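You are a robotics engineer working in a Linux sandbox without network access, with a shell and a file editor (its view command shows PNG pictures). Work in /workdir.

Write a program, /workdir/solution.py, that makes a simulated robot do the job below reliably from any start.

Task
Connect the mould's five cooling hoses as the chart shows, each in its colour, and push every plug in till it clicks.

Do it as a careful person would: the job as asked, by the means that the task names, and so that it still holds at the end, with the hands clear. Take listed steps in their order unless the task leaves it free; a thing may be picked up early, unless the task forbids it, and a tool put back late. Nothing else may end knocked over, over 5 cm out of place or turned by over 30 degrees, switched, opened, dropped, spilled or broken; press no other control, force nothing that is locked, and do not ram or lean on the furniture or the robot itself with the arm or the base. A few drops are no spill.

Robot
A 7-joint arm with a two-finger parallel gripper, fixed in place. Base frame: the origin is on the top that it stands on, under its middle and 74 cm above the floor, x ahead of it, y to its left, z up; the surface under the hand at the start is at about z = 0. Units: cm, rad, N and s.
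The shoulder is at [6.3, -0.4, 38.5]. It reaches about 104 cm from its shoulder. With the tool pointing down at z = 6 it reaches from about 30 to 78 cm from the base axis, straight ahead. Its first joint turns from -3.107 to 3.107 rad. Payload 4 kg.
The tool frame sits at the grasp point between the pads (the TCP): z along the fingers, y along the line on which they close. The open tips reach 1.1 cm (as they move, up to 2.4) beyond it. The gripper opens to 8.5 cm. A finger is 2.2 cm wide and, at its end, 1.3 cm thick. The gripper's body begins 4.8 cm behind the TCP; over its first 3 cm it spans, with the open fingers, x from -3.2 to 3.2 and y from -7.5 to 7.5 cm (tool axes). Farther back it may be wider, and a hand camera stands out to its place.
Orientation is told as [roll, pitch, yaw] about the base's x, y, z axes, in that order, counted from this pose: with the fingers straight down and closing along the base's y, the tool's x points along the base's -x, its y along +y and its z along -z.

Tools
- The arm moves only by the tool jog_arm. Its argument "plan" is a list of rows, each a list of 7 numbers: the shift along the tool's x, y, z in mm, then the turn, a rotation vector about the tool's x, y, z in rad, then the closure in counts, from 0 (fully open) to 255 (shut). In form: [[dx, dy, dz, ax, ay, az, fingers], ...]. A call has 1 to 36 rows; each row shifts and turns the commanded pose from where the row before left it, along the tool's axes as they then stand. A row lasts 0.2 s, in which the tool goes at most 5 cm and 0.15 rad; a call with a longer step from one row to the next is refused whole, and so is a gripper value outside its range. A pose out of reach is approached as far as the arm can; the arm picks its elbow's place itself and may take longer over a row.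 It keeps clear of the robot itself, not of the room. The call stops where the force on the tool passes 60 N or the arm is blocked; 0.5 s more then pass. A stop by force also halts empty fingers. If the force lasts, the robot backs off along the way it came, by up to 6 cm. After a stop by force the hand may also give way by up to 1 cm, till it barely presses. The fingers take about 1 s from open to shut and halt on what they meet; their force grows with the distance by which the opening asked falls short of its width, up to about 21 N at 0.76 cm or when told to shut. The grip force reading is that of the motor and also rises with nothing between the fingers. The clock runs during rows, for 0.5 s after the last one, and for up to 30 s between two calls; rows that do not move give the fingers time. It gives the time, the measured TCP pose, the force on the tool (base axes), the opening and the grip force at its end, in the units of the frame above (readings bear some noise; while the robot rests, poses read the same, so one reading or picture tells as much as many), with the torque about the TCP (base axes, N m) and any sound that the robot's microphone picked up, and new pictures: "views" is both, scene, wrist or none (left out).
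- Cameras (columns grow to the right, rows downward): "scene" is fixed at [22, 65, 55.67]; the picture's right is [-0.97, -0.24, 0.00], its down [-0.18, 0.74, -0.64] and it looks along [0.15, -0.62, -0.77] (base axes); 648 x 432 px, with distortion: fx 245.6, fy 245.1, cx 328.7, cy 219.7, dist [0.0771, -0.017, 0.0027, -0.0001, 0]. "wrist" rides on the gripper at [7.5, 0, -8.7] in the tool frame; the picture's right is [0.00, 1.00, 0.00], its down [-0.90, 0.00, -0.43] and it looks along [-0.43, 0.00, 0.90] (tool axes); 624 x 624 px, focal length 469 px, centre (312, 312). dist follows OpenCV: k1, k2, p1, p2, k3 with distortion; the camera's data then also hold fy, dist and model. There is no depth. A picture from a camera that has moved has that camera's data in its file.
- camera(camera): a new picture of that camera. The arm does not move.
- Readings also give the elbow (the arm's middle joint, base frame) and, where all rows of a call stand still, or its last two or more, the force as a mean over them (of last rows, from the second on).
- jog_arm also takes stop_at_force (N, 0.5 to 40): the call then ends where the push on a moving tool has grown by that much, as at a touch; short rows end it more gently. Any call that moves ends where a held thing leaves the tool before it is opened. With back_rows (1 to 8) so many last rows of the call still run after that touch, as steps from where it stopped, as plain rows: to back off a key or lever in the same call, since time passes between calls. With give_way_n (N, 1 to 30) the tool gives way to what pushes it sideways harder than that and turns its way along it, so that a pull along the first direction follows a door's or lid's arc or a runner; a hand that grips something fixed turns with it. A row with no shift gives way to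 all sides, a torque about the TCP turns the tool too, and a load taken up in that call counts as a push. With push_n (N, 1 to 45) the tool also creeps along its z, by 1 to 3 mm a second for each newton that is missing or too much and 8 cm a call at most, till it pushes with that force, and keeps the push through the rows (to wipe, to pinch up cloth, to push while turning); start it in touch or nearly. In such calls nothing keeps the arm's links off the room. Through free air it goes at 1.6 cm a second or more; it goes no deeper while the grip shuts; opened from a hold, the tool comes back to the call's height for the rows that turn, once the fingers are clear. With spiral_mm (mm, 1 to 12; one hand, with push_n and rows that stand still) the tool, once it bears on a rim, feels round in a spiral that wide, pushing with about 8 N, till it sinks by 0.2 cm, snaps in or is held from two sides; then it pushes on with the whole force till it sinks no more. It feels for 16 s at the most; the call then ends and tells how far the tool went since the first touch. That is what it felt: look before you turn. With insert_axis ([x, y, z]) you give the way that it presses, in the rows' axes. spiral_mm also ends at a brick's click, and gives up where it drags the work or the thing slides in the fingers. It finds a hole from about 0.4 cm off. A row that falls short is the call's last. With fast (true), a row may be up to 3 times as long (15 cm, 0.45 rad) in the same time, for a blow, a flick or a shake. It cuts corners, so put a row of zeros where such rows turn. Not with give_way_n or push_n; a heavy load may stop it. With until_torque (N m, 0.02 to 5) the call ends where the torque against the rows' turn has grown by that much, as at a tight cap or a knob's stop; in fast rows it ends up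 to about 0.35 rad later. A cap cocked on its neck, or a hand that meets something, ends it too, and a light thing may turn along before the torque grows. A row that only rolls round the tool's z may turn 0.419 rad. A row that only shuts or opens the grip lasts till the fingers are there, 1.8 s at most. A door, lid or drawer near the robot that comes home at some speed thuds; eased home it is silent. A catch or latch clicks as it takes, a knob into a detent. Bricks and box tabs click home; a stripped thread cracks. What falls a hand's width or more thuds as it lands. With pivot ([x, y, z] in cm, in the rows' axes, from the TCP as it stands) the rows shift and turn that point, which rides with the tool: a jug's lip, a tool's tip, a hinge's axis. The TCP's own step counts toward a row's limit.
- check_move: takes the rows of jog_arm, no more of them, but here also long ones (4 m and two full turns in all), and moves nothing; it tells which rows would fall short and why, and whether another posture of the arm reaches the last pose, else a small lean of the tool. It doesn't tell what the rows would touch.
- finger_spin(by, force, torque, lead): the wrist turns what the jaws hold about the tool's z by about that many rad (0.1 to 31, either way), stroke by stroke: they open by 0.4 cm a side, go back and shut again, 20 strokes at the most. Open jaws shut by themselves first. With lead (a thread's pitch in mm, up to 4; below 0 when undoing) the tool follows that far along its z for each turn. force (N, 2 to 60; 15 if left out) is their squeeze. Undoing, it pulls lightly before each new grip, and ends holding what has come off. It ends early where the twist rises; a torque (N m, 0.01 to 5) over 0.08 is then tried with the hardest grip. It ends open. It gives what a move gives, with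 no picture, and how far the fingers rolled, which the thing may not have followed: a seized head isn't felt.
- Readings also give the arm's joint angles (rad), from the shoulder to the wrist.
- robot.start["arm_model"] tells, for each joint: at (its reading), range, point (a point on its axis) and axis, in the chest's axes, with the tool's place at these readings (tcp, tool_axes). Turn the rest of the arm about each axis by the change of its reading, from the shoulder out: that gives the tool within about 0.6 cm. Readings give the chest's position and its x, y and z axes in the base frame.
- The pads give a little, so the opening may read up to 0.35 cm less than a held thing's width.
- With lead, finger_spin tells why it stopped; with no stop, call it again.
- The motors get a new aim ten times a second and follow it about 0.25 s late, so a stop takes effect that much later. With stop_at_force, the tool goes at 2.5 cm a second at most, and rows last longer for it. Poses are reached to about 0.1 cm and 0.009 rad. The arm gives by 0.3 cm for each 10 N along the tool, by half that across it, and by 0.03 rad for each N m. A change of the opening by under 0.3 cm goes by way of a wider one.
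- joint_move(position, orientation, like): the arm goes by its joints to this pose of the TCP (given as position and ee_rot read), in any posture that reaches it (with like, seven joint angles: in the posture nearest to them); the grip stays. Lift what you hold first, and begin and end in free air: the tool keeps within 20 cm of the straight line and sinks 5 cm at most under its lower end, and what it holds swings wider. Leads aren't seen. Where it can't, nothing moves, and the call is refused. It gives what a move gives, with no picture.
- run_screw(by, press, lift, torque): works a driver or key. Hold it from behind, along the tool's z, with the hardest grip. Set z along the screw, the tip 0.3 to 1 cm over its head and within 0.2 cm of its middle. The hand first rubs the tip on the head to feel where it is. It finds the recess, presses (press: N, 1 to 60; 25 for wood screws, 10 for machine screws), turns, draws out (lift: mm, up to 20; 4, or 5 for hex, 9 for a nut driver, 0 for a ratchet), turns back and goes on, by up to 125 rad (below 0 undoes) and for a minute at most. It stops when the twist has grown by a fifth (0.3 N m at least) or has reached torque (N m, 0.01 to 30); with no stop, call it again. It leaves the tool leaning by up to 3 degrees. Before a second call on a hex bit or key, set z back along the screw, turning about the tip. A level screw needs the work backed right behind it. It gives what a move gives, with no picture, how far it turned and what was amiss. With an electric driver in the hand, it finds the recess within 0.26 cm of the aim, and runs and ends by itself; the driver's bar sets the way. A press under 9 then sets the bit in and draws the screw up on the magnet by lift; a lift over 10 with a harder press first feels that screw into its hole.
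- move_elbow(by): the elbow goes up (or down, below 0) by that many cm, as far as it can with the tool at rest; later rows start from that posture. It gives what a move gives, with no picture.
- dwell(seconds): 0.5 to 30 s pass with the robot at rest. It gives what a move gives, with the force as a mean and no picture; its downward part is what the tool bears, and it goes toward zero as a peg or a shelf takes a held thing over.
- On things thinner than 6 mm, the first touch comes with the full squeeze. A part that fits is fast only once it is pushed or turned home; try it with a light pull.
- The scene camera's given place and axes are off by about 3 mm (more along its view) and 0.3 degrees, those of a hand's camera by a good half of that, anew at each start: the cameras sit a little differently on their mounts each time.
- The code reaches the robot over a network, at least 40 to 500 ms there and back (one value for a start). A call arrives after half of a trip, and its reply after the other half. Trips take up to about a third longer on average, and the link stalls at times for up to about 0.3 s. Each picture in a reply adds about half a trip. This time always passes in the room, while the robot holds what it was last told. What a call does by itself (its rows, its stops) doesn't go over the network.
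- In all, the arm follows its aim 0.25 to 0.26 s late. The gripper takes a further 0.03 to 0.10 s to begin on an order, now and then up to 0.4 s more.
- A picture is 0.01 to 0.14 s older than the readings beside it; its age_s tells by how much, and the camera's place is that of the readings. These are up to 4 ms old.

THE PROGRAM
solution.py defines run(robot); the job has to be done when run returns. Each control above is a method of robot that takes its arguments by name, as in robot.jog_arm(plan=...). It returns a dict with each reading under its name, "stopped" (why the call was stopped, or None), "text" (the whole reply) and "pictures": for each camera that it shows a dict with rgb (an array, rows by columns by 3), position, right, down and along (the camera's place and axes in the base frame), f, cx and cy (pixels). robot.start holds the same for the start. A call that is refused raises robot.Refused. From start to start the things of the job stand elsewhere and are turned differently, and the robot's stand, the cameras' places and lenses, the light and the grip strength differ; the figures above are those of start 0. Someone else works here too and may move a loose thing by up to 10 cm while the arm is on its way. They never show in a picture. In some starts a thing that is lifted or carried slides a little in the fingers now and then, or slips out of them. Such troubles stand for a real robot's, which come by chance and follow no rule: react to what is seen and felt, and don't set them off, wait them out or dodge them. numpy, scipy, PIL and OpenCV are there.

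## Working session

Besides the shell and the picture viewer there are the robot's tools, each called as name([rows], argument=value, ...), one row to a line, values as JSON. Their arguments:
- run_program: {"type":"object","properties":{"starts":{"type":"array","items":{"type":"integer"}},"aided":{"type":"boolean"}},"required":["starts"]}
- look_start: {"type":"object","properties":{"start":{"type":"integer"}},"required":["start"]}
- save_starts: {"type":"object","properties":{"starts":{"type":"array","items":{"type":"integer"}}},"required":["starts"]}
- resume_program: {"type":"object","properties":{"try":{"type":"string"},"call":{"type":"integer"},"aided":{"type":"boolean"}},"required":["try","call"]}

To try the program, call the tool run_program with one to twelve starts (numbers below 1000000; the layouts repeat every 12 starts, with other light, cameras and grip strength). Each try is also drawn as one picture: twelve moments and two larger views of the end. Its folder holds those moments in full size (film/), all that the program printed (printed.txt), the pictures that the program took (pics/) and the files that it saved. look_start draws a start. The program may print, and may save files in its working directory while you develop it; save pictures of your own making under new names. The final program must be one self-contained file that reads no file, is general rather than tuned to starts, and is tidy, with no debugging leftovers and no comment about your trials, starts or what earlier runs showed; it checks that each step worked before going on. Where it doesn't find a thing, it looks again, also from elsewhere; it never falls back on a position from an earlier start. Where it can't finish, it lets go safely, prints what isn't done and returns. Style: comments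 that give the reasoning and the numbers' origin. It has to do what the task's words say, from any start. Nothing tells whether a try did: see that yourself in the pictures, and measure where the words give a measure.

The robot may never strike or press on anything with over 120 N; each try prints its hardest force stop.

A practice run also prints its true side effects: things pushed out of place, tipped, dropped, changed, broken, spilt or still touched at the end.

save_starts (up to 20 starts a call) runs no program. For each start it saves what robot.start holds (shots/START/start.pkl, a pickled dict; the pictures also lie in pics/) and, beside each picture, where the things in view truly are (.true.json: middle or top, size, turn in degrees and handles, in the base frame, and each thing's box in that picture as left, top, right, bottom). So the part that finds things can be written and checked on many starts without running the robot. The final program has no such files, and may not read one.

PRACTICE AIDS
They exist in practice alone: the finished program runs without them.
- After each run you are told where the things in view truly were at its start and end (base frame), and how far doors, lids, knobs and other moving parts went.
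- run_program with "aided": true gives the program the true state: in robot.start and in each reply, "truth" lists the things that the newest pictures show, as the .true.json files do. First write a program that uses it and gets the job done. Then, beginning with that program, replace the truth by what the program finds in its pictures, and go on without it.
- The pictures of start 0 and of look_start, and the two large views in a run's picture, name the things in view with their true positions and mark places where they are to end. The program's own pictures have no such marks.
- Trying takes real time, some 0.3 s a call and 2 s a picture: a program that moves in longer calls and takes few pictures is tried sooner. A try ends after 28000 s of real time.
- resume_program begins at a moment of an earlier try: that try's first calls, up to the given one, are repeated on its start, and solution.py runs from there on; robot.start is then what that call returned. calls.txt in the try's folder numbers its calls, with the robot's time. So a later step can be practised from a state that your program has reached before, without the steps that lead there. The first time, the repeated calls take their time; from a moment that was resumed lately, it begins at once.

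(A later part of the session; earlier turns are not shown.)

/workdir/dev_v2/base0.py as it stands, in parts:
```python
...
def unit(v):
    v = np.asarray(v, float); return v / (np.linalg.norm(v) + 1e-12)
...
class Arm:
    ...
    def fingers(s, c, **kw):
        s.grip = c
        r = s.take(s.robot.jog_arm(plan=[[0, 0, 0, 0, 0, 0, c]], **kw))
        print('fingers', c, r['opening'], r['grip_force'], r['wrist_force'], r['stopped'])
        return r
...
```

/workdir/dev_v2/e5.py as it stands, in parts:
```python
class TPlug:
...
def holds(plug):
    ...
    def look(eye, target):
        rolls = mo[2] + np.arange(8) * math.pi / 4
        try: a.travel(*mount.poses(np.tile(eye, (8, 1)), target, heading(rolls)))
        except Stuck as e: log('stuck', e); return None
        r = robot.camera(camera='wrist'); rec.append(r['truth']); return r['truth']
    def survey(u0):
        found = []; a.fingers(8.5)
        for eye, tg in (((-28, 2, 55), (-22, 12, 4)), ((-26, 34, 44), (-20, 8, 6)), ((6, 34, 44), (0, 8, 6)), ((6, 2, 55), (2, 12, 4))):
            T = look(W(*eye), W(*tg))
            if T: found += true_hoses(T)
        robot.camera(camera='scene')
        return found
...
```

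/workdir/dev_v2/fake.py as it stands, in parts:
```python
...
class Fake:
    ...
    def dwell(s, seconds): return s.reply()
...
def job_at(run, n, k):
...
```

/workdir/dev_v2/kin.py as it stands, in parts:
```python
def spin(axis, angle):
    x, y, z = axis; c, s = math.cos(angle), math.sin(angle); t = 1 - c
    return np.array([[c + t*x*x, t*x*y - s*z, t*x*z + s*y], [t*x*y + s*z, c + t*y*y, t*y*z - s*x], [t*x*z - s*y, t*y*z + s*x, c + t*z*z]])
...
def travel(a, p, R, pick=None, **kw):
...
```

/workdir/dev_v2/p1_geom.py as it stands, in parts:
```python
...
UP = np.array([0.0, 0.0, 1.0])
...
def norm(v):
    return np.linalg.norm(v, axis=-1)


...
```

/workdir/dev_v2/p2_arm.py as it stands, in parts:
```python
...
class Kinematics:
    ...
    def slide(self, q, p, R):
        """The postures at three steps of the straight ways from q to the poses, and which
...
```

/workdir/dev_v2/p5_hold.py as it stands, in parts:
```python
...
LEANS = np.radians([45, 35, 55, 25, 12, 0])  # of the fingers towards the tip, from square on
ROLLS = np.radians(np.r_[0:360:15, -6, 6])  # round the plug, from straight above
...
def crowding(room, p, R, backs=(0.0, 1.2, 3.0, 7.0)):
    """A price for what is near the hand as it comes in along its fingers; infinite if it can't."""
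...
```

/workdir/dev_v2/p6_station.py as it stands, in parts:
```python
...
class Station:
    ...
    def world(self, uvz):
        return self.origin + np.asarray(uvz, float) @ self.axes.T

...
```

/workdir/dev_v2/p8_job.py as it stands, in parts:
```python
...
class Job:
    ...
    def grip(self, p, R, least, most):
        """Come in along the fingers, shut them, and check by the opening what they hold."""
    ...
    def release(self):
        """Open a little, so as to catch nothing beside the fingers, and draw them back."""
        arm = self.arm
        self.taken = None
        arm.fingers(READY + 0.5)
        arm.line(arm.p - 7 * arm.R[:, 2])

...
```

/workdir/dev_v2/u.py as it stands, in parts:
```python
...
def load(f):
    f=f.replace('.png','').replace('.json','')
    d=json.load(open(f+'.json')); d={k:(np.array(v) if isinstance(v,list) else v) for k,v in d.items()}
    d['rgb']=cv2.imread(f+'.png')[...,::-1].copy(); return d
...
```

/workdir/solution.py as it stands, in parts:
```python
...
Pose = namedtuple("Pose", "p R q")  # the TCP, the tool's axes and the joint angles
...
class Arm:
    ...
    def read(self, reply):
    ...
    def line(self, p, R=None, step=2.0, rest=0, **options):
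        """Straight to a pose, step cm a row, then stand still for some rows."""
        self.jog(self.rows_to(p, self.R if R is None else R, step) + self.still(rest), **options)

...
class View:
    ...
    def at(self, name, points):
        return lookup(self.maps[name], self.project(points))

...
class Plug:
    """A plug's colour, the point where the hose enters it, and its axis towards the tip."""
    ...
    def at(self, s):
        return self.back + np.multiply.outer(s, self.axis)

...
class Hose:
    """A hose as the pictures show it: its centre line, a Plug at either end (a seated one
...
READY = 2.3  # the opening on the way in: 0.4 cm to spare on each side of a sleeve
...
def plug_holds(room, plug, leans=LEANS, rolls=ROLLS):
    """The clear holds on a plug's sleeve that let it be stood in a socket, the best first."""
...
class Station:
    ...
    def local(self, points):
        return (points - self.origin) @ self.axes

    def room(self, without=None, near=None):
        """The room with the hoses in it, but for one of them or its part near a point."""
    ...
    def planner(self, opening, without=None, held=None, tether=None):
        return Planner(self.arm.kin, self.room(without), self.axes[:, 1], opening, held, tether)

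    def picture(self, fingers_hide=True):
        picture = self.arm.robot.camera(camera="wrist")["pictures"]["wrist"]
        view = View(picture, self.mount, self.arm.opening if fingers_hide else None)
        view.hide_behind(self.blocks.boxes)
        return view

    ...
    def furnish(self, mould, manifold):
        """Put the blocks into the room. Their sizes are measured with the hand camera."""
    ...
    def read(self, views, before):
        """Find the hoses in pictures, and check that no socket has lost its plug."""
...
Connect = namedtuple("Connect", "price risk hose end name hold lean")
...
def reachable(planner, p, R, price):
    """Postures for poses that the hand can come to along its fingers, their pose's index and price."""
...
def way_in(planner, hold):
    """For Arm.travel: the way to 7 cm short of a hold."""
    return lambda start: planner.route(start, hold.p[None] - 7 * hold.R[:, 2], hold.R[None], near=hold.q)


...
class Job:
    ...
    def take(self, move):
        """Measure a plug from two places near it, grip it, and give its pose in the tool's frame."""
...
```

```bash
cd /workdir/dev; cat > exp.py <<'E'
# exp.py run start survey file : builds ../solution.py = program + embedded station state + experiment (must define go(job))
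import sys, pickle, base64, glob
run, n, k, f = int(sys.argv[1]), int(sys.argv[2]), int(sys.argv[3]), sys.argv[4]
import os, numpy as np
d = pickle.load(open('/workdir/runs/%03d_start%d/survey%02d.pkl' % (run, n, k), 'rb'))
s = pickle.load(open(f'/workdir/shots/{n if os.path.exists(f"/workdir/shots/{n}") else n % 12}/start.pkl', 'rb'))
s = {a: b for a, b in s.items() if a != 'pictures'} | {'pictures': {'wrist': {a: b for a, b in s['pictures']['wrist'].items() if a != 'rgb'}}}
def plain(x):
    if isinstance(x, np.ndarray): return x.tolist()
    if isinstance(x, np.generic): return x.item()
    if isinstance(x, dict): return {a: plain(b) for a, b in x.items()}
    if isinstance(x, (list, tuple)): return [plain(b) for b in x]
    return x
src = ''.join(open(x).read() for x in ['p1_geom.py', 'dbg.py'] + sorted(glob.glob('p[2-9]*.py')))
src += f'''
STATE = {plain({a: b for a, b in d.items() if a not in ('eyes', 'ages', 'blocks')})!r}
START = {plain(s)!r}
def run(robot):
    class R:
        start = START
        def __getattr__(s, a): return getattr(robot, a)
    job = Job(R()); st = job.station; d = STATE
    job.arm.closure = 0
    job.arm.read(robot.dwell(seconds=0.5))
    S = {{k: np.array(v) for k, v in d['sockets'].items()}}; o, ax, yaw = d['frame']; m = np.mean([S[x] for x in 'ABCD'], 0); e = S['A'] - S['C'] + S['B'] - S['D']
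    st.furnish(np.r_[o[:2], yaw], np.r_[m[:2], math.atan2(e[1], e[0])]); st.sockets = S; st.mount.error = np.array(d['error'])
    st.hoses = [Hose(np.array(h[0]), [Plug(**p) for p in h[1]], *h[2:]) for h in d['hoses']]
    st.home = set(d['home']); st.edge = d['edge']
    go(job)
''' + open(f).read()
open('/workdir/solution.py', 'w').write(src)
E
cat > e7.py <<'E'
def go(job):
    arm, st = job.arm, job.station
    hose = [h for h in st.hoses if h.colour == 'black'][0]
    end = int(st.local(hose.plugs[1].back)[0] > 0); plug = hose.plugs[end]
    p, R, price, lean = plug_holds(st.room(hose, plug.at(2.7)), plug)
    q, owner, pr = reachable(st.planner(READY), p, R, price)
    for i in np.argsort(pr):
        hold = Pose(p[owner[i]], R[owner[i]], q[i])
        if way_in(st.planner(READY), hold)(arm.q): break
    print('lean', np.degrees(lean[owner[i]]), st.local(hold.p))
    try: job.take(Connect(0, 0, hose, end, '1', hold, lean[owner[i]]))
    except Stuck as e: print(e, arm.opening)
    def rep(what):
        r = arm.robot.dwell(seconds=0.5); arm.read(r)
        print(what, st.local(arm.p), 'F', np.array(r['wrist_force']) @ st.axes, 'T', np.array(r['ft_torque']) @ st.axes, arm.opening)
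    rep('taken'); st.picture()
    for k in range(8):
        arm.line(arm.p + 0.4 * st.axes[:, 1], step=0.2); rep('front')
    st.picture()
E
cat > t17.py <<'E'
exec(open('/workdir/dev/fake.py').read())
job = job_at(15, 21, 10); arm, st = job.arm, job.station
hose = [h for h in st.hoses if h.colour == 'black'][0]
end = int(st.local(hose.plugs[1].back)[0] > 0); plug = hose.plugs[end]
print(st.local(hose.line)); print(st.local(plug.at(np.array([0,5.4]))))
p, R, price, lean = plug_holds(st.room(hose, plug.at(2.7)), plug)
print(price, np.degrees(lean))
q, owner, pr = reachable(st.planner(READY), p, R, price); print(pr)
E
OMP_NUM_THREADS=1 python t17.py
```

```text
[[ 12.65   5.49   0.69]
 [ 11.16   5.77   0.87]
 [  9.66   5.96   1.15]
 [  8.17   6.09   1.45]
 [  6.67   6.29   1.64]
 [  5.15   6.47   1.61]
 [  3.64   6.57   1.4 ]
 [  2.13   6.63   1.15]
 [  0.62   6.78   0.96]
 [ -0.88   7.03   0.76]
 [ -2.37   7.28   0.55]
 [ -3.86   7.63   0.46]
 [ -5.34   8.     0.46]
 [ -6.83   8.34   0.48]
 [ -8.34   8.6    0.51]
 [ -9.85   8.85   0.57]
 [-11.37   8.96   0.61]
 [-12.56   9.23   0.67]]
[[12.65  5.49  0.69]
 [18.    4.77  0.79]]
[3.27] [0.]
[]
```

```bash
cd /workdir/dev; cat > e7.py <<'E'
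def go(job):
    arm, st = job.arm, job.station
    hose = [h for h in st.hoses if h.colour == 'black'][0]
    spine = hose.spine(); L = st.local(spine); pin = st.world((10.2, 5.9, 0))
    i = np.abs(L[:, 0] + 6).argmin(); axis = unit(spine[i + 1] - spine[i - 1])
    p, R, which, lean, _ = holds(np.array([spine[i]] * 2), np.array([axis, -axis]), LEANS[[0, 3, 5]], ROLLS[:24:2])
    price = crowding(st.room(hose), p, R); ok = np.isfinite(price); p, R, price, lean = p[ok], R[ok], price[ok], lean[ok]
    pl = st.planner(READY)
    q, owner, pr = reachable(pl, p, R, price)
    T = spin(UP * -1.25)
    steps, good = arm.kin.slide(q, pin + (p[owner] - pin) @ T.T + 2 * UP, T @ R[owner])
    print(len(q), good.sum())
    for k in np.argsort(np.where(good, pr, np.inf)):
        hold = Pose(p[owner[k]], R[owner[k]], q[k])
        if way_in(pl, hold)(arm.q): break
    print('lean', np.degrees(lean[owner[k]]), st.local(hold.p), hold.R[:, 2] @ st.axes)
    def rep(what):
        r = arm.robot.dwell(seconds=0.5); arm.read(r)
        print(what, st.local(arm.p), 'F', np.array(r['wrist_force']) @ st.axes, arm.opening)
    arm.fingers(READY); arm.travel(way_in(pl, hold)); job.grip(hold.p, hold.R, 0.4, 1.9); rep('taken')
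    arm.line(arm.p + 2 * UP + 1.0 * unit((pin - arm.p) * [1, 1, 0]), step=0.5); rep('up')
    T = spin(UP * -0.125)
    for k in range(10):
        arm.line(pin + T @ (arm.p - pin), T @ arm.R, step=1.0, stop_at_force=15); rep('arc %s' % bool(arm.stopped))
    st.picture()
    out = unit((arm.p - pin) * [1, 1, 0])
    for k in range(14):
        arm.line(arm.p + 0.5 * out, step=0.25); 
        r = arm.robot.dwell(seconds=1.0); arm.read(r); F = np.array(r['wrist_force']) @ st.axes
        print('pull', st.local(arm.p), F, arm.opening)
        if norm(F) > 30: break
    for k in range(3):
        r = arm.robot.dwell(seconds=5.0); arm.read(r); print('wait', st.local(arm.p), np.array(r['wrist_force']) @ st.axes)
    st.picture(); arm.line(arm.p - 1 * out); job.release(); arm.line(arm.p + 10 * UP); st.look(st.world((5, 33, 44)), st.world((5, 8, 2)))
E
python exp.py 15 21 10 e7.py
```

```text
(no output)
```

resume_program(try="015_start21", call=374)

```text
start 21: the program crashed; ended at 717 s after 1 calls; force stops 0; side effects: none; picture: runs/017_start21/film.png
truly, at the start (base frame, cm): blue hose middle [61.3, -32.3, 0.5]; hose plug middle [79.1, -47.7, 0.8], turned 134.0 degrees; hose plug middle [43.8, -16.6, 0.8], turned 151.0 degrees; red hose middle [46.8, -21.4, 0.5]; hose plug middle [65.6, -41.4, 0.8], turned 118.0 degrees; hose plug middle [28.4, -1.0, 0.8], turned 136.0 degrees; blue hose middle [41.9, -30.3, 0.5]; hose plug middle [61.5, -43.2, 0.8], turned 142.0 degrees; hose plug middle [22.4, -17.1, 0.8], turned 159.0 degrees; black hose middle [48.2, -43.7, 0.5]; hose plug middle [57.7, -56.1, 0.8], turned -108.0 degrees; hose plug middle [39.1, -31.1, 0.8], turned -59.0 degrees; red hose middle [48.6, -30.6, 0.5]; hose plug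 middle [69.6, -48.4, 0.8], turned 125.0 degrees; hose plug middle [28.0, -12.4, 0.8], turned 142.0 degrees
truly, at the end (base frame, cm): blue hose middle [56.6, -46.4, 12.9]; hose plug middle [75.6, -46.4, 1.2], turned -90.0 degrees; hose plug middle [41.3, -42.9, 11.6], turned 76.0 degrees; red hose middle [34.8, -40.7, 22.3]; hose plug middle [45.1, -54.7, 11.6], turned -136.0 degrees; hose plug middle [25.5, -27.1, 9.1], turned -15.0 degrees; blue hose middle [32.8, -43.7, 21.8]; hose plug middle [41.5, -51.2, 11.7], turned -68.0 degrees; hose plug middle [25.5, -35.0, 9.1], turned 62.0 degrees; black hose middle [48.2, -43.7, 0.5]; hose plug middle [57.7, -56.1, 0.8], turned -108.0 degrees; hose plug middle [39.1, -31.1, 0.8], turned -59.0 degrees; red hose middle [28.9, -39.1, 24.0]; hose plug middle [37.3, -46.9, 11.6], turned -15.0 degrees; hose plug middle [21.5, -31.1, 9.1], turned 45.0 degrees
0 0
Traceback (most recent call last):
  File "solution.py", line 1859, in run
    go(job)
    ~~^^^^^
  File "solution.py", line 1875, in go
    print('lean', np.degrees(lean[owner[k]]), st.local(hold.p), hold.R[:, 2] @ st.axes)
                                        ^
UnboundLocalError: cannot access local variable 'k' where it is not associated with a value
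```

```bash
cd /workdir/dev; cat > t17.py <<'E'
exec(open('/workdir/dev/fake.py').read())
for k in (1, 10):
  job = job_at(15, 21, k); arm, st = job.arm, job.station
  hose = [h for h in st.hoses if h.colour == 'black'][0]
  spine = hose.spine(); L = st.local(spine); pin = st.world((10.2, 5.9, 0))
  for i in range(1, len(spine) - 1):
    axis = unit(spine[i + 1] - spine[i - 1])
    p, R, which, lean, _ = holds(np.array([spine[i]] * 2), np.array([axis, -axis]), LEANS[[0, 3, 5]], ROLLS[:24])
    price = crowding(st.room(hose), p, R); ok = np.isfinite(price); p, R, price, lean = p[ok], R[ok], price[ok], lean[ok]
    pl = st.planner(READY)
    q, owner, pr = reachable(pl, p, R, price)
    T = spin(UP * -1.25)
    if len(q):
        steps, good = arm.kin.slide(q, pin + (p[owner] - pin) @ T.T + 2 * UP, T @ R[owner])
        print(k, i, L[i], len(p), len(q), good.sum(), pr.min())
E
OMP_NUM_THREADS=1 python t17.py
```

```text
1 18 [-11.72   9.01   0.61] 2 5 5 1.1518872737884522
1 19 [-13.19   9.3    0.7 ] 2 9 6 1.279761848672488
10 18 [-11.69   9.03   0.63] 2 5 5 2.2029105921998635
10 19 [-13.16   9.32   0.69] 2 9 6 1.591190975867207
```

```bash
cd /workdir/dev; sed -i 's/np.abs(L\[:, 0\] + 6)/np.abs(L[:, 0] + 11.7)/; s/ROLLS\[:24:2\]/ROLLS[:24]/; s/arm.p + 2 \* UP + 1.0/arm.p + 3 * UP + 1.0/' e7.py; python exp.py 15 21 1 e7.py
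```

```text
(no output)
```

resume_program(try="015_start21", call=28)

```text
start 21: the program ran to its end; ended at 162 s after 67 calls; force stops 0; side effects: none; picture: runs/018_start21/film.png
truly, at the start (base frame, cm): blue hose middle [61.3, -32.3, 0.5]; hose plug middle [79.1, -47.7, 0.8], turned 134.0 degrees; hose plug middle [43.8, -16.6, 0.8], turned 151.0 degrees; red hose middle [46.8, -21.4, 0.5]; hose plug middle [65.6, -41.4, 0.8], turned 118.0 degrees; hose plug middle [28.4, -1.0, 0.8], turned 136.0 degrees; blue hose middle [41.9, -30.3, 0.5]; hose plug middle [61.5, -43.2, 0.8], turned 142.0 degrees; hose plug middle [22.4, -17.1, 0.8], turned 159.0 degrees; black hose middle [48.2, -43.7, 0.5]; hose plug middle [57.7, -56.1, 0.8], turned -108.0 degrees; hose plug middle [39.1, -31.1, 0.8], turned -59.0 degrees; red hose middle [48.6, -30.6, 0.5]; hose plug middle [69.6, -48.4, 0.8], turned 125.0 degrees; hose plug middle [28.0, -12.4, 0.8], turned 142.0 degrees
truly, at the end (base frame, cm): blue hose middle [61.3, -32.3, 0.5]; hose plug middle [79.1, -47.7, 0.8], turned 134.0 degrees; hose plug middle [43.8, -16.6, 0.8], turned 151.0 degrees; red hose middle [46.8, -21.4, 0.5]; hose plug middle [65.6, -41.4, 0.8], turned 96.0 degrees; hose plug middle [28.4, -1.0, 0.8], turned 139.0 degrees; blue hose middle [42.0, -30.3, 0.5]; hose plug middle [61.6, -43.3, 0.8], turned -33.0 degrees; hose plug middle [22.5, -17.1, 0.8], turned -40.0 degrees; black hose middle [59.7, -42.7, 1.2]; hose plug middle [57.9, -56.0, 0.8], turned 5.0 degrees; hose plug middle [69.2, -30.9, 0.3], turned 5.0 degrees; red hose middle [48.6, -30.6, 0.5]; hose plug middle [69.6, -48.4, 0.8], turned 125.0 degrees; hose plug middle [28.0,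 -12.4, 0.8], turned 142.0 degrees
5 5
lean 25.0 [-12.13   9.08   2.72] [ 0.38 -0.06 -0.92]
taken [-12.1    9.04   2.67] F [ 0.14 -0.14 -0.2 ] 0.65
up [-11.18   8.89   5.6 ] F [-2.19  1.34 -0.3 ] 0.65
arc False [-10.59  11.54   5.65] F [-0.57  0.42 -0.4 ] 0.65
arc False [-9.67 14.1   5.58] F [ 0.07 -0.49 -0.4 ] 0.65
arc False [-8.5  16.49  5.62] F [-0.49 -0.5  -0.3 ] 0.65
arc False [-7.05 18.7   5.62] F [-0.07 -0.21  0.4 ] 0.65
arc False [-5.36 20.77  5.67] F [ 0.35 -0.21 -0.9 ] 0.65
arc False [-3.36 22.6   5.61] F [-0.07 -0.07 -0.9 ] 0.65
arc False [-1.16 24.17  5.66] F [ 0.21  0.78 -0.4 ] 0.65
arc False [ 1.23 25.43  5.58] F [ 0.99 -0.14  0.2 ] 0.65
arc False [ 3.75 26.32  5.62] F [-0.28 -0.28 -0.3 ] 0.65
arc False [ 6.3  27.02  5.64] F [-0.14 -1.13 -0.3 ] 0.65
pull [ 6.21 27.47  5.66] [-1.13 -1.42 -0.6 ] 0.65
pull [ 6.08 27.99  5.52] [ 0.56  0.99 -1.4 ] 0.65
pull [ 6.   28.35  5.53] [-0.21 -3.61 -1.2 ] 0.65
pull [ 5.96 28.52  5.5 ] [ 0.64 -7.71 -1.  ] 0.65
pull [ 5.92 28.59  5.47] [  2.42 -10.46  -0.9 ] 0.65
pull [ 5.89 28.66  5.43] [  2.7  -13.72  -2.  ] 0.65
pull [ 5.88 28.71  5.35] [  2.92 -16.9   -2.3 ] 0.65
pull [ 5.84 28.75  5.32] [  2.99 -22.2   -2.7 ] 0.65
pull [ 5.86 28.83  5.31] [  5.47 -25.52  -4.2 ] 0.65
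pull [ 5.77 28.92  5.13] [  5.62 -29.06  -3.7 ] 0.65
pull [ 5.67 28.98  4.86] [  7.74 -33.01  -3.1 ] 0.65
wait [ 5.67 29.    4.87] [  7.25 -31.95  -3.2 ]
wait [ 5.66 29.    4.86] [  6.47 -34.43  -3.5 ]
wait [ 5.66 29.    4.85] [  6.4  -33.37  -3.5 ]
```

```bash
cd /workdir; ls runs/018_start21/pics | tail; python - <<'E'
import cv2, glob, numpy as np
fs = sorted(glob.glob('/workdir/runs/018_start21/pics/*wrist.png'))[-3:]
cv2.imwrite('/workdir/v/a.jpg', np.hstack([cv2.imread(f) for f in fs]))
E
```

```text
037_wrist.json
037_wrist.png
079_wrist.json
079_wrist.png
111_wrist.json
111_wrist.png
120_wrist.json
120_wrist.png
```

View /workdir/v/a.jpg

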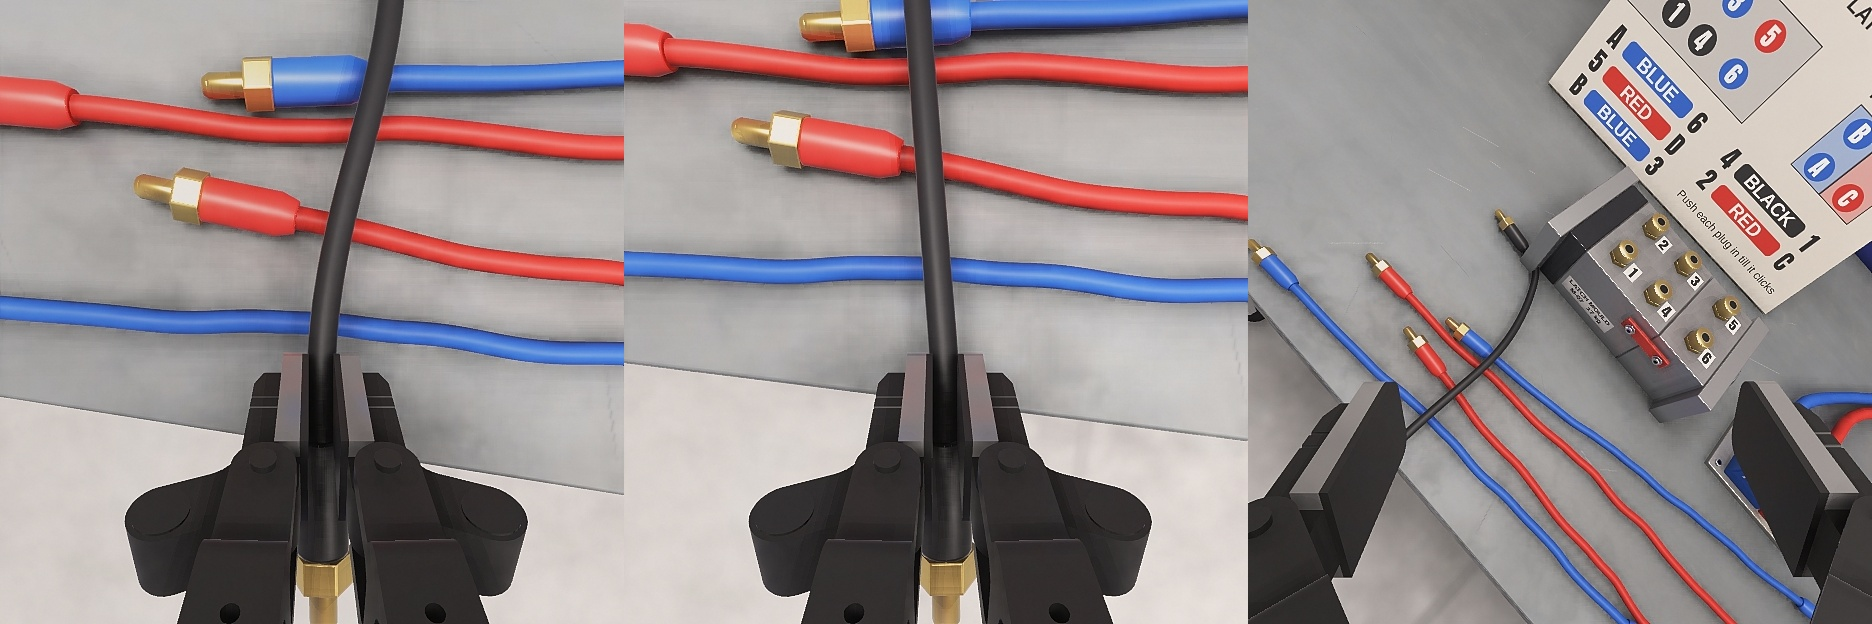

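```bash
cd /workdir/dev; python - <<'E'
s = open('e7.py').read()
i = s.index("    T = spin(UP * -0.125)")
s = s[:i] + '''    T = spin(UP * -0.7)
    for k in range(2):
        arm.line(pin + T @ (arm.p - pin), T @ arm.R, step=1.0, stop_at_force=15); rep('arc %s' % bool(arm.stopped))
    def pull(limit):
        out = unit(arm.p - pin); p0 = arm.p
        for k in range(30):
            arm.line(arm.p + 0.7 * out, step=0.35)
            r = arm.robot.dwell(seconds=0.5); arm.read(r); F = np.array(r['wrist_force']) @ st.axes
            print('pull', st.local(arm.p), F, arm.opening)
            if norm(F) > limit or norm(arm.p - p0) > 6: break
        r = arm.robot.dwell(seconds=5.0); arm.read(r); print('wait', st.local(arm.p), np.array(r['wrist_force']) @ st.axes)
        arm.line(p0, step=0.5); rep('back')
    pull(48)
    T = spin(st.axes[:, 0] * 0.35)
    for k in range(2):
        arm.line(pin + T @ (arm.p - pin), step=1.0, stop_at_force=15); rep('arc %s' % bool(arm.stopped))
    pull(48)
    st.picture(); job.release(); arm.line(arm.p + 5 * UP); st.look(st.world((9, 25, 25)), st.world((10, 6, 1)))
'''
open('e7.py', 'w').write(s)
E
python exp.py 15 21 1 e7.py
```

```text
(no output)
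```

resume_program(try="015_start21", call=28)

```text
start 21: the program ran to its end; ended at 249 s after 141 calls; force stops 0; side effects: none; picture: runs/019_start21/film.png
truly, at the start (base frame, cm): blue hose middle [61.3, -32.3, 0.5]; hose plug middle [79.1, -47.7, 0.8], turned 134.0 degrees; hose plug middle [43.8, -16.6, 0.8], turned 151.0 degrees; red hose middle [46.8, -21.4, 0.5]; hose plug middle [65.6, -41.4, 0.8], turned 118.0 degrees; hose plug middle [28.4, -1.0, 0.8], turned 136.0 degrees; blue hose middle [41.9, -30.3, 0.5]; hose plug middle [61.5, -43.2, 0.8], turned 142.0 degrees; hose plug middle [22.4, -17.1, 0.8], turned 159.0 degrees; black hose middle [48.2, -43.7, 0.5]; hose plug middle [57.7, -56.1, 0.8], turned -108.0 degrees; hose plug middle [39.1, -31.1, 0.8], turned -59.0 degrees; red hose middle [48.6, -30.6, 0.5]; hose plug middle [69.6, -48.4, 0.8], turned 125.0 degrees; hose plug middle [28.0, -12.4, 0.8], turned 142.0 degrees
truly, at the end (base frame, cm): blue hose middle [61.3, -32.3, 0.5]; hose plug middle [79.1, -47.7, 0.8], turned -19.0 degrees; hose plug middle [43.8, -16.6, 0.8], turned -61.0 degrees; red hose middle [46.8, -21.4, 0.5]; hose plug middle [65.6, -41.4, 0.8], turned 118.0 degrees; hose plug middle [28.4, -1.0, 0.8], turned 136.0 degrees; blue hose middle [41.9, -30.3, 0.5]; hose plug middle [61.6, -43.2, 0.8], turned -32.0 degrees; hose plug middle [22.4, -17.1, 0.8], turned -44.0 degrees; black hose middle [54.3, -41.5, 1.8]; hose plug middle [58.1, -56.0, 0.9], turned 34.0 degrees; hose plug middle [56.3, -27.0, 1.3], turned 123.0 degrees; red hose middle [48.6, -30.6, 0.5]; hose plug middle [69.6, -48.4, 0.8], turned 125.0 degrees; hose plug middle [28.0, -12.4, 0.8], turned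 142.0 degrees; hose chart middle [31.5, -72.8, 13.3], turned 138.0 degrees
5.31] [ 2.06 -7.99 -5.2 ] 0.66
pull [ 5.73 28.85  5.39] [  2.7 -16.4  -2.3] 0.66
pull [ 5.73 28.85  5.39] [  2.35 -17.89  -3.1 ] 0.66
pull [ 5.62 28.87  5.51] [  4.41 -22.62  -3.2 ] 0.66
pull [ 5.67 28.93  5.67] [  5.69 -27.43  -5.2 ] 0.66
pull [ 5.67 28.93  5.67] [  5.47 -27.64  -4.1 ] 0.66
pull [ 5.28 28.99  5.2 ] [  6.68 -32.1   -5.  ] 0.66
pull [ 5.02 28.66  4.76] [ 0.57 -6.93 -0.5 ] 0.66
pull [ 5.04 28.78  4.86] [  2.42 -14.    -3.1 ] 0.66
pull [ 4.88 28.79  5.  ] [  4.61 -17.6   -2.  ] 0.66
pull [ 4.88 28.79  5.  ] [  3.48 -16.9   -2.6 ] 0.66
pull [ 4.85 28.85  5.08] [  5.68 -23.05  -3.7 ] 0.66
pull [ 4.77 28.9   5.17] [  6.53 -27.85  -3.4 ] 0.66
pull [ 4.77 28.9   5.18] [  6.96 -28.98  -3.6 ] 0.66
pull [ 4.67 28.97  5.16] [  8.73 -33.58  -4.6 ] 0.66
pull [ 4.51 28.66  4.65] [ 1.99 -6.93 -1.3 ] 0.66
pull [ 4.48 28.74  4.73] [  3.69 -12.72  -5.5 ] 0.66
pull [ 4.37 28.74  4.91] [  4.83 -17.53  -3.8 ] 0.66
pull [ 4.37 28.74  4.91] [  5.39 -18.1   -2.6 ] 0.66
wait [ 4.37 28.73  4.91] [  5.11 -18.8   -2.7 ]
back [ 4.85 28.78  5.19] F [  2.7  -12.73  -1.8 ] 0.66
arc False [ 4.76 26.15 12.58] F [ 1.7  -6.36 -3.2 ] 0.66
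arc False [ 4.64 20.64 18.88] F [ 0.71 -4.38 -5.2 ] 0.66
pull [ 4.58 20.79 19.04] [  3.83  -8.2  -11.4 ] 0.66
pull [ 4.42 20.72 19.12] [  4.61 -11.95 -14.7 ] 0.66
pull [ 4.07 20.94 18.83] [  5.81 -11.87 -15.  ] 0.66
pull [ 3.74 21.14 18.53] [  6.59 -11.94 -13.8 ] 0.66
pull [ 3.49 21.22 18.1 ] [ 1.42 -3.53 -4.6 ] 0.66
pull [ 3.36 21.11 18.28] [  4.82  -8.76 -10.6 ] 0.66
pull [ 3.24 21.11 18.34] [  5.32 -12.23 -14.9 ] 0.66
pull [ 2.85 21.29 18.02] [  6.73 -13.5  -13.8 ] 0.66
pull [ 2.5  21.46 17.67] [  8.5  -13.71 -15.7 ] 0.66
pull [ 2.2  21.57 17.12] [ 1.84 -3.53 -5.9 ] 0.66
pull [ 2.09 21.43 17.34] [ 6.02 -8.97 -9.7 ] 0.66
pull [ 2.08 21.42 17.5 ] [  7.44 -13.5  -16.3 ] 0.66
pull [ 1.63 21.61 17.1 ] [  9.56 -14.63 -16.4 ] 0.66
pull [ 1.29 21.78 16.74] [  9.63 -14.56 -14.9 ] 0.66
pull [ 0.99 21.71 16.21] [ 3.05 -4.31 -4.8 ] 0.66
pull [ 0.92 21.6  16.43] [  6.38 -10.46  -9.5 ] 0.66
pull [ 0.88 21.62 16.58] [  9.63 -13.85 -14.5 ] 0.66
pull [ 0.55 21.69 16.36] [ 11.33 -15.12 -17.6 ] 0.66
pull [ 0.21 21.84 15.95] [ 12.18 -16.39 -16.3 ] 0.66
pull [-0.05 21.76 15.36] [ 4.25 -5.23 -4.  ] 0.66
pull [-0.1  21.69 15.61] [  7.72 -10.24 -10.4 ] 0.66
pull [-0.05 21.68 15.83] [ 11.68 -14.91 -15.  ] 0.66
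pull [-0.34 21.74 15.63] [ 13.74 -17.38 -17.8 ] 0.66
wait [-0.36 21.74 15.62] [ 13.31 -17.52 -17.3 ]
back [ 2.97 21.51 17.76] F [  4.96  -8.9  -11.1 ] 0.66
```

```bash
cd /workdir; grep -c . runs/019_start21/log.txt; grep STOPPED runs/019_start21/log.txt | head -5 | cut -c1-250; head -24 runs/019_start21/printed.txt; python - <<'E'
import cv2, glob, numpy as np
fs = sorted(glob.glob('/workdir/runs/019_start21/pics/*wrist.png'))[-2:]
cv2.imwrite('/workdir/v/a.jpg', np.hstack([cv2.resize(cv2.imread(f), (900, 900), interpolation=cv2.INTER_CUBIC) for f in fs]))
E
```

```text
10
STOPPED stopped in row 2: the arm was blocked; the commanded pose is now the measured one at 111.7
STOPPED stopped in row 2: the arm was blocked; the commanded pose is now the measured one at 129.3
STOPPED stopped in row 2: the arm was blocked; the commanded pose is now the measured one at 147.0
STOPPED stopped in row 2: the arm was blocked; the commanded pose is now the measured one at 183.0
STOPPED stopped in row 2: the arm was blocked; the commanded pose is now the measured one at 194.3
5 5
lean 25.0 [-12.13   9.08   2.72] [ 0.38 -0.06 -0.92]
taken [-12.2    8.98   2.67] F [-0.28 -0.85  0.8 ] 0.66
up [-11.22   8.9    5.64] F [-2.76 -0.22 -0.4 ] 0.66
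arc False [-4.18 21.99  5.64] F [-0.21  0.49 -1.4 ] 0.66
arc False [ 7.53 26.69  5.7 ] F [ 0.21 -0.21 -0.4 ] 0.66
pull [ 7.34 27.33  5.8 ] [ 0.21 -0.64 -0.1 ] 0.66
pull [ 7.17 28.02  6.06] [ 0.14 -1.13  0.  ] 0.66
pull [ 7.15 28.2   6.11] [ 0.07 -2.76  0.1 ] 0.66
pull [ 6.95 28.63  6.18] [  1.78 -12.51  -4.1 ] 0.66
pull [ 6.95 28.67  6.35] [  2.98 -14.14  -2.2 ] 0.66
pull [ 6.9  28.67  6.33] [  1.5  -12.66  -2.3 ] 0.66
pull [ 6.84 28.79  6.38] [  2.21 -16.76  -3.5 ] 0.66
pull [ 6.72 28.81  6.49] [  3.21 -22.27  -4.3 ] 0.66
pull [ 6.64 28.85  6.49] [  4.62 -23.82  -3.5 ] 0.66
pull [ 6.13 28.95  5.69] [  5.12 -27.15  -3.7 ] 0.66
pull [ 5.91 28.74  5.2 ] [ 1.71 -7.63 -0.9 ] 0.66
pull [ 5.83 28.83  5.31] [ 2.06 -7.99 -5.2 ] 0.66
pull [ 5.73 28.85  5.39] [  2.7 -16.4  -2.3] 0.66
pull [ 5.73 28.85  5.39] [  2.35 -17.89  -3.1 ] 0.66
pull [ 5.62 28.87  5.51] [  4.41 -22.62  -3.2 ] 0.66
pull [ 5.67 28.93  5.67] [  5.69 -27.43  -5.2 ] 0.66
pull [ 5.67 28.93  5.67] [  5.47 -27.64  -4.1 ] 0.66
pull [ 5.28 28.99  5.2 ] [  6.68 -32.1   -5.  ] 0.66
```

View /workdir/v/a.jpg

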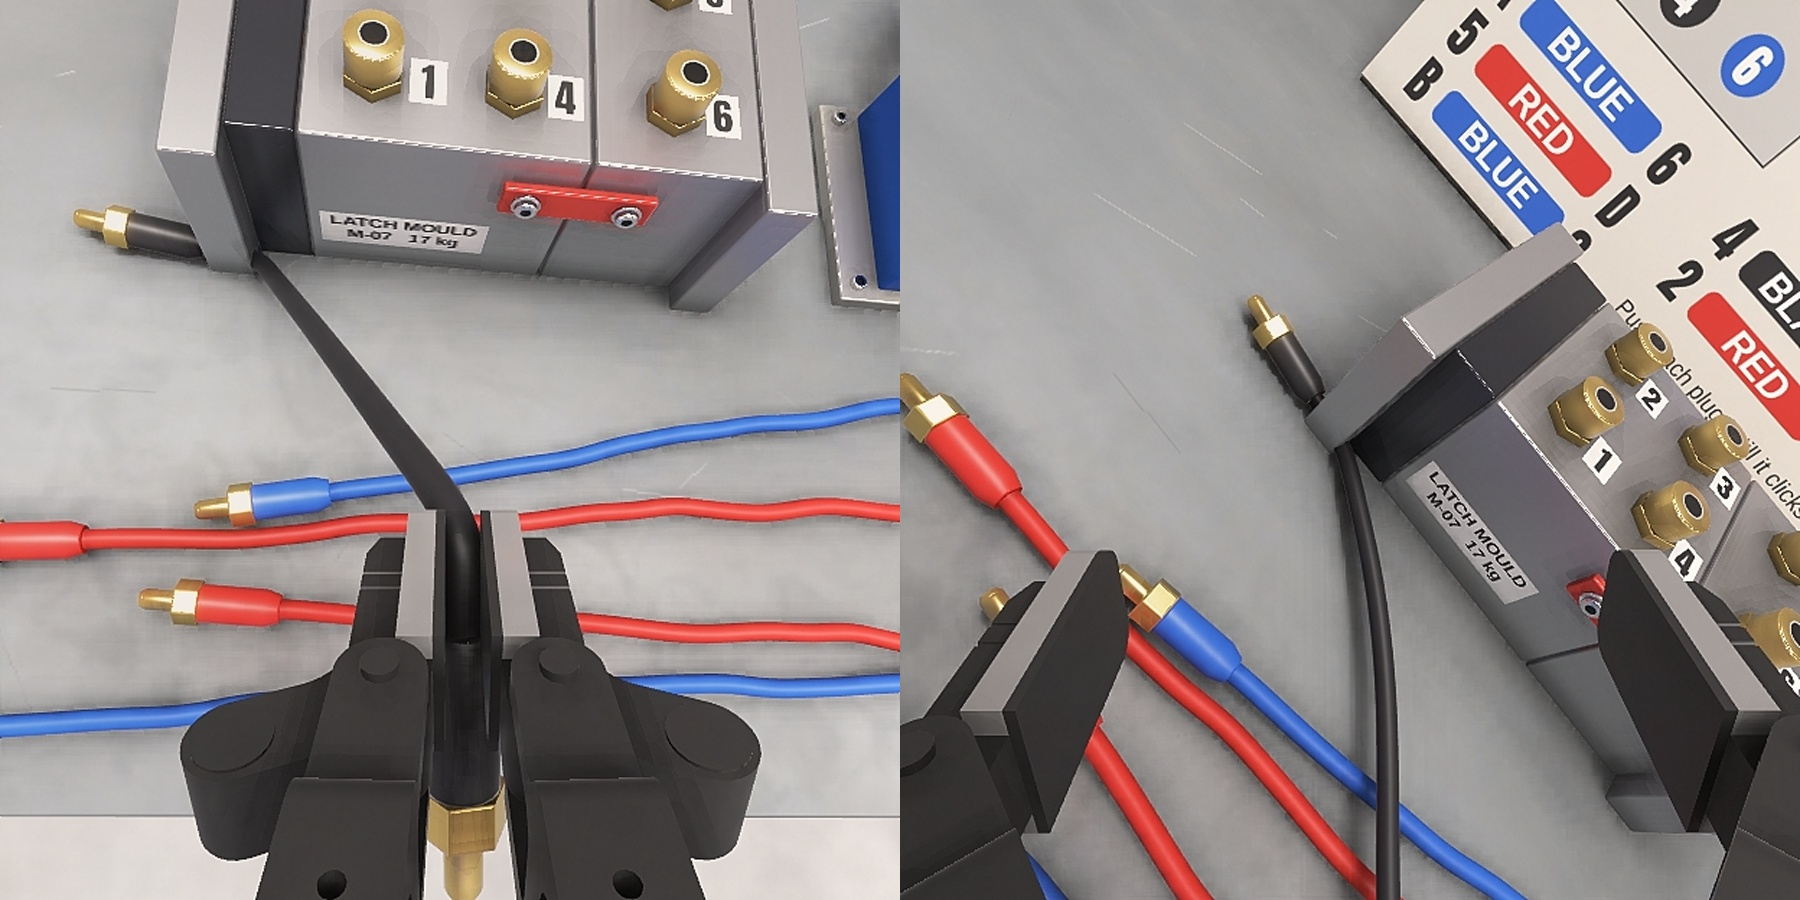

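```bash
cd /workdir/dev; python - <<'E'
s = open('e7.py').read()
i = s.index("    def pull(limit):")
s = s[:i] + '''    p0, R0 = arm.p, arm.R
    out = unit(arm.p - pin)
    def far():
        r = arm.robot.camera(camera='wrist')
        T = [st.local(np.array(t['centre'])) for t in r['truth'] if t['name'] == 'hose plug']
        print('   far', [t for t in T if norm(t - [15, 6, 1]) < 5])
    for k in range(5):
        arm.line(p0 + 9 * out, R0, step=0.5, stop_at_force=40); print(st.local(arm.p), str(arm.stopped)[:90]); rep('pulled')
        if not arm.stopped: break
        arm.line(p0, R0, step=1); far()
    for k in range(3):
        if norm(arm.p - p0) > 5: break
        arm.line(p0 + 9 * out, R0, step=0.8); print(st.local(arm.p), str(arm.stopped)[:90]); rep('pulled')
        if not arm.stopped: break
        arm.line(p0, R0, step=1); far()
    arm.line(p0 - 8 * out, R0, step=1)
    st.picture(); job.release(); arm.line(arm.p + 5 * UP); st.look(st.world((9, 25, 25)), st.world((10, 6, 1)))
'''
open('e7.py', 'w').write(s)
E
python exp.py 15 21 1 e7.py
```

```text
(no output)
```

resume_program(try="015_start21", call=28, aided=true)

```text
start 21: the program ran to its end; ended at 108 s after 29 calls; force stops 0; side effects: none; picture: runs/020_start21/film.png
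truly, at the start (base frame, cm): blue hose middle [61.3, -32.3, 0.5]; hose plug middle [79.1, -47.7, 0.8], turned 134.0 degrees; hose plug middle [43.8, -16.6, 0.8], turned 151.0 degrees; red hose middle [46.8, -21.4, 0.5]; hose plug middle [65.6, -41.4, 0.8], turned 118.0 degrees; hose plug middle [28.4, -1.0, 0.8], turned 136.0 degrees; blue hose middle [41.9, -30.3, 0.5]; hose plug middle [61.5, -43.2, 0.8], turned 142.0 degrees; hose plug middle [22.4, -17.1, 0.8], turned 159.0 degrees; black hose middle [48.2, -43.7, 0.5]; hose plug middle [57.7, -56.1, 0.8], turned -108.0 degrees; hose plug middle [39.1, -31.1, 0.8], turned -59.0 degrees; red hose middle [48.6, -30.6, 0.5]; hose plug middle [69.6, -48.4, 0.8], turned 125.0 degrees; hose plug middle [28.0, -12.4, 0.8], turned 142.0 degrees
truly, at the end (base frame, cm): blue hose middle [61.7, -31.9, 0.5]; hose plug middle [79.1, -47.6, 0.8], turned -58.0 degrees; hose plug middle [43.8, -16.6, 0.8], turned -83.0 degrees; red hose middle [47.0, -21.7, 0.5]; hose plug middle [65.8, -41.9, 0.8], turned -50.0 degrees; hose plug middle [28.6, -1.2, 0.8], turned -52.0 degrees; blue hose middle [41.9, -30.3, 0.5]; hose plug middle [61.6, -43.2, 0.8], turned -34.0 degrees; hose plug middle [22.4, -17.1, 0.8], turned -43.0 degrees; black hose middle [57.2, -43.7, 1.0]; hose plug middle [57.7, -56.1, 0.9], turned -16.0 degrees; hose plug middle [68.7, -39.7, 0.9], turned -16.0 degrees; red hose middle [48.6, -30.6, 0.5]; hose plug middle [69.6, -48.4, 0.8], turned 125.0 degrees; hose plug middle [28.0, -12.4, 0.8], turned 142.0 degrees; hose chart middle [31.5, -72.8, 13.3], turned 138.0 degrees
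5 5
lean 25.0 [-12.13   9.08   2.72] [ 0.38 -0.06 -0.92]
taken [-12.16   9.08   2.69] F [-1.2  -0.07  0.1 ] 0.62
up [-11.21   8.91   5.7 ] F [-1.7   0.28  0.8 ] 0.62
arc False [-4.07 21.94  5.69] F [-0.99  0.42 -0.1 ] 0.62
arc False [ 7.72 26.61  5.78] F [-0.78  0.35 -0.5 ] 0.62
[ 7.41 27.9   6.12] None
pulled [ 7.39 27.99  6.14] F [ 0.92 -0.64 -0.6 ] 0.62
[ 7.08 28.57  6.43] None
pulled [ 7.07 28.57  6.41] F [ 0.43 -7.78 -0.9 ] 0.62
```

```bash
cd /workdir/dev; python - <<'E'
s = open('e7.py').read()
s = s.replace("    T = spin(UP * -0.7)\n", "    tip = arm.p + 1.8 * arm.R[:, 2]; R = spin(arm.R[:, 1] * 0.75 * np.sign(np.cross(arm.R[:, 1], arm.R[:, 2]) @ (arm.p - pin))) @ arm.R\n    arm.line(tip - 1.8 * R[:, 2] + UP, R); rep('tilted'); print(arm.R[:, 2] @ st.axes)\n    T = spin(UP * -0.7)\n")
s = s.replace("    p0, R0 = arm.p, arm.R\n", "    p0, R0 = arm.p, arm.R; print(arm.q)\n")
open('e7.py', 'w').write(s)
E
python exp.py 15 21 1 e7.py
```

```text
(no output)
```

resume_program(try="015_start21", call=28, aided=true)

```text
start 21: the program ran to its end; ended at 103 s after 31 calls; force stops 1, the hardest at 60 N; side effects: none; picture: runs/021_start21/film.png
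truly, at the start (base frame, cm): blue hose middle [61.3, -32.3, 0.5]; hose plug middle [79.1, -47.7, 0.8], turned 134.0 degrees; hose plug middle [43.8, -16.6, 0.8], turned 151.0 degrees; red hose middle [46.8, -21.4, 0.5]; hose plug middle [65.6, -41.4, 0.8], turned 118.0 degrees; hose plug middle [28.4, -1.0, 0.8], turned 136.0 degrees; blue hose middle [41.9, -30.3, 0.5]; hose plug middle [61.5, -43.2, 0.8], turned 142.0 degrees; hose plug middle [22.4, -17.1, 0.8], turned 159.0 degrees; black hose middle [48.2, -43.7, 0.5]; hose plug middle [57.7, -56.1, 0.8], turned -108.0 degrees; hose plug middle [39.1, -31.1, 0.8], turned -59.0 degrees; red hose middle [48.6, -30.6, 0.5]; hose plug middle [69.6, -48.4, 0.8], turned 125.0 degrees; hose plug middle [28.0, -12.4, 0.8], turned 142.0 degrees
truly, at the end (base frame, cm): blue hose middle [61.3, -32.3, 0.5]; hose plug middle [79.1, -47.7, 0.8], turned 134.0 degrees; hose plug middle [43.8, -16.6, 0.8], turned 151.0 degrees; red hose middle [46.8, -21.4, 0.5]; hose plug middle [65.6, -41.4, 0.8], turned 118.0 degrees; hose plug middle [28.4, -1.0, 0.8], turned 136.0 degrees; blue hose middle [41.9, -30.3, 0.5]; hose plug middle [61.5, -43.2, 0.8], turned 142.0 degrees; hose plug middle [22.4, -17.1, 0.8], turned 159.0 degrees; black hose middle [47.5, -44.2, 0.5]; hose plug middle [58.0, -55.9, 0.8], turned -49.0 degrees; hose plug middle [37.6, -32.4, 0.8], turned -51.0 degrees; red hose middle [48.6, -30.6, 0.5]; hose plug middle [69.6, -48.4, 0.8], turned 125.0 degrees; hose plug middle [28.0, -12.4, 0.8], turned 142.0 degrees; hose chart middle [31.5, -72.8, 13.3], turned 138.0 degrees
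5 5
lean 25.0 [-12.13   9.08   2.72] [ 0.38 -0.06 -0.92]
taken [-12.12   9.07   2.82] F [ 6.36 -0.7   5.2 ] 0.65
up [-11.35   8.9    5.62] F [-2.05 -0.36 -0.7 ] 0.65
tilted [-11.68   9.07   6.42] F [-21.36   5.63  -6.2 ] 0.67
[-0.29  0.06 -0.96]
arc True [-11.47   9.07   6.37] F [-2.76  1.62 -3.  ] 0.67
arc True [-10.89   9.95   6.68] F [-1.42  1.27  1.  ] 0.67
[-0.7   1.05  0.2   1.36 -0.28  1.03 -0.14]
[-11.01   9.65   8.22] stopped in row 15: the arm was blocked; the commanded pose is now the measured one
pulled [-10.99   9.63   8.24] F [ 5.37 -0.7  -1.4 ] 0.67
[-11.     9.76   8.55] stopped in row 10: the arm was blocked; the commanded pose is now the measured one
pulled [-10.92   9.78   8.78] F [ 8.06 -1.26 -1.8 ] 0.67
```

```bash
cd /workdir/dev; tail -3 ../runs/018_start21/calls.txt; cat > e8.py <<'E'
def go(job):
    arm, st = job.arm, job.station
    st.survey()
    hose = [h for h in st.hoses if h.colour == 'black'][0]
    spine = hose.spine(); L = st.local(spine); pin = st.world((10.2, 5.9, 0))
    if L[0, 1] > L[-1, 1]: spine, L = spine[::-1], L[::-1]
    idx = np.flatnonzero((L[:, 1] > 11) & (L[:, 1] < 26)); axes = unit(np.gradient(spine, axis=0))[idx]
    print(L[idx])
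    p, R, which, lean, _ = holds(spine[idx], axes, LEANS[[0, 3]], ROLLS[:24])
    price = crowding(st.room(hose), p, R); ok = np.isfinite(price); p, R, price, lean = p[ok], R[ok], price[ok], lean[ok]
    pl = st.planner(READY)
    q, owner, pr = reachable(pl, p, R, price)
    steps, good = arm.kin.slide(q, p[owner] + st.axes @ [3, 10, 3], R[owner])
    print(len(q), good.sum())
    for k in np.argsort(np.where(good, pr, np.inf)):
        hold = Pose(p[owner[k]], R[owner[k]], q[k])
        if way_in(pl, hold)(arm.q): break
    print('lean', np.degrees(lean[owner[k]]), st.local(hold.p), hold.R[:, 2] @ st.axes)
    def rep(what):
        r = arm.robot.dwell(seconds=0.5); arm.read(r)
        print(what, st.local(arm.p), 'F', np.array(r['wrist_force']) @ st.axes, arm.opening)
    arm.fingers(READY); arm.travel(way_in(pl, hold)); job.grip(hold.p, hold.R, 0.4, 1.9); rep('taken')
    x = st.local(arm.p); arm.line(st.world((9.0, x[1] - 0.5, x[2] + 1.5)), step=0.5, stop_at_force=15); rep('up')
    p0, R0 = arm.p, arm.R; out = st.axes[:, 1]
    for force in (20, 30, 40, 40, None):
        arm.line(p0 + 9 * out, R0, step=0.35, **({'stop_at_force': force} if force else {})); print(force, st.local(arm.p), str(arm.stopped)[:90]); rep('pulled')
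        if not arm.stopped: break
        arm.line(p0, R0, step=1)
    st.picture(); job.release(); arm.line(arm.p + 5 * UP); st.look(st.world((9, 25, 25)), st.world((10, 6, 1)))
E
python exp.py 15 21 1 e8.py
```

```text
93 160.0 s joint_move
94 161.6 s jog_arm
95 161.8 s camera
```

resume_program(try="018_start21", call=95)

```text
start 21: the program ran to its end; ended at 233 s after 35 calls; force stops 0; side effects: none; picture: runs/022_start21/film.png
truly, at the start (base frame, cm): blue hose middle [61.3, -32.3, 0.5]; hose plug middle [79.1, -47.7, 0.8], turned 134.0 degrees; hose plug middle [43.8, -16.6, 0.8], turned 151.0 degrees; red hose middle [46.8, -21.4, 0.5]; hose plug middle [65.6, -41.4, 0.8], turned 118.0 degrees; hose plug middle [28.4, -1.0, 0.8], turned 136.0 degrees; blue hose middle [41.9, -30.3, 0.5]; hose plug middle [61.5, -43.2, 0.8], turned 142.0 degrees; hose plug middle [22.4, -17.1, 0.8], turned 159.0 degrees; black hose middle [48.2, -43.7, 0.5]; hose plug middle [57.7, -56.1, 0.8], turned -108.0 degrees; hose plug middle [39.1, -31.1, 0.8], turned -59.0 degrees; red hose middle [48.6, -30.6, 0.5]; hose plug middle [69.6, -48.4, 0.8], turned 125.0 degrees; hose plug middle [28.0, -12.4, 0.8], turned 142.0 degrees
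truly, at the end (base frame, cm): blue hose middle [61.3, -32.3, 0.5]; hose plug middle [79.1, -47.7, 0.8], turned 134.0 degrees; hose plug middle [43.8, -16.6, 0.8], turned 151.0 degrees; red hose middle [46.8, -21.4, 0.5]; hose plug middle [65.6, -41.4, 0.8], turned -46.0 degrees; hose plug middle [28.4, -1.0, 0.8], turned -50.0 degrees; blue hose middle [42.1, -30.4, 0.5]; hose plug middle [61.7, -43.4, 0.8], turned -26.0 degrees; hose plug middle [22.6, -17.2, 0.8], turned -35.0 degrees; black hose middle [61.3, -43.8, 1.3]; hose plug middle [58.0, -55.9, 0.8], turned 10.0 degrees; hose plug middle [72.6, -33.9, 0.0], turned 17.0 degrees; red hose middle [48.6, -30.6, 0.5]; hose plug middle [69.6, -48.4, 0.8], turned 125.0 degrees; hose plug middle [28.0, -12.4, 0.8], turned 142.0 degrees; hose chart middle [31.5, -72.8, 13.3], turned 138.0 degrees
[[ 7.61 11.04  0.79]
 [ 7.1  12.44  1.  ]
 [ 6.71 13.87  1.17]
 [ 6.4  15.33  1.35]
 [ 6.21 16.81  1.46]
 [ 6.08 18.3   1.43]
 [ 6.1  19.79  1.29]
 [ 6.19 21.18  1.17]
 [ 6.26 22.67  1.11]
 [ 6.25 24.17  1.11]
 [ 6.17 25.67  1.18]]
40 40
lean 25.0 [ 5.6  25.06  3.27] [ 0.23  0.47 -0.85]
taken [ 5.63 25.08  3.26] F [ 0.07 -0.07  0.2 ] 0.7
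up [ 8.99 24.52  4.67] F [ 0.71 -0.42 -0.1 ] 0.7
20 [ 9.3 26.1  4.4] stopped in row 13: the force on the tool changed by as much as was asked; the commanded po
pulled [ 9.28 26.1   4.43] F [ 0.78 -4.17 -0.4 ] 0.7
```

```bash
cd /workdir/dev; sed -i "s/str(arm.stopped)\[:90\]); rep('pulled')/str(arm.stopped)[:90]); was = arm.stopped; rep('pulled')/; s/if not arm.stopped: break/if not was: break/; s/    print(L\[idx\])//" e8.py; python exp.py 15 21 1 e8.py
```

```text
(no output)
```

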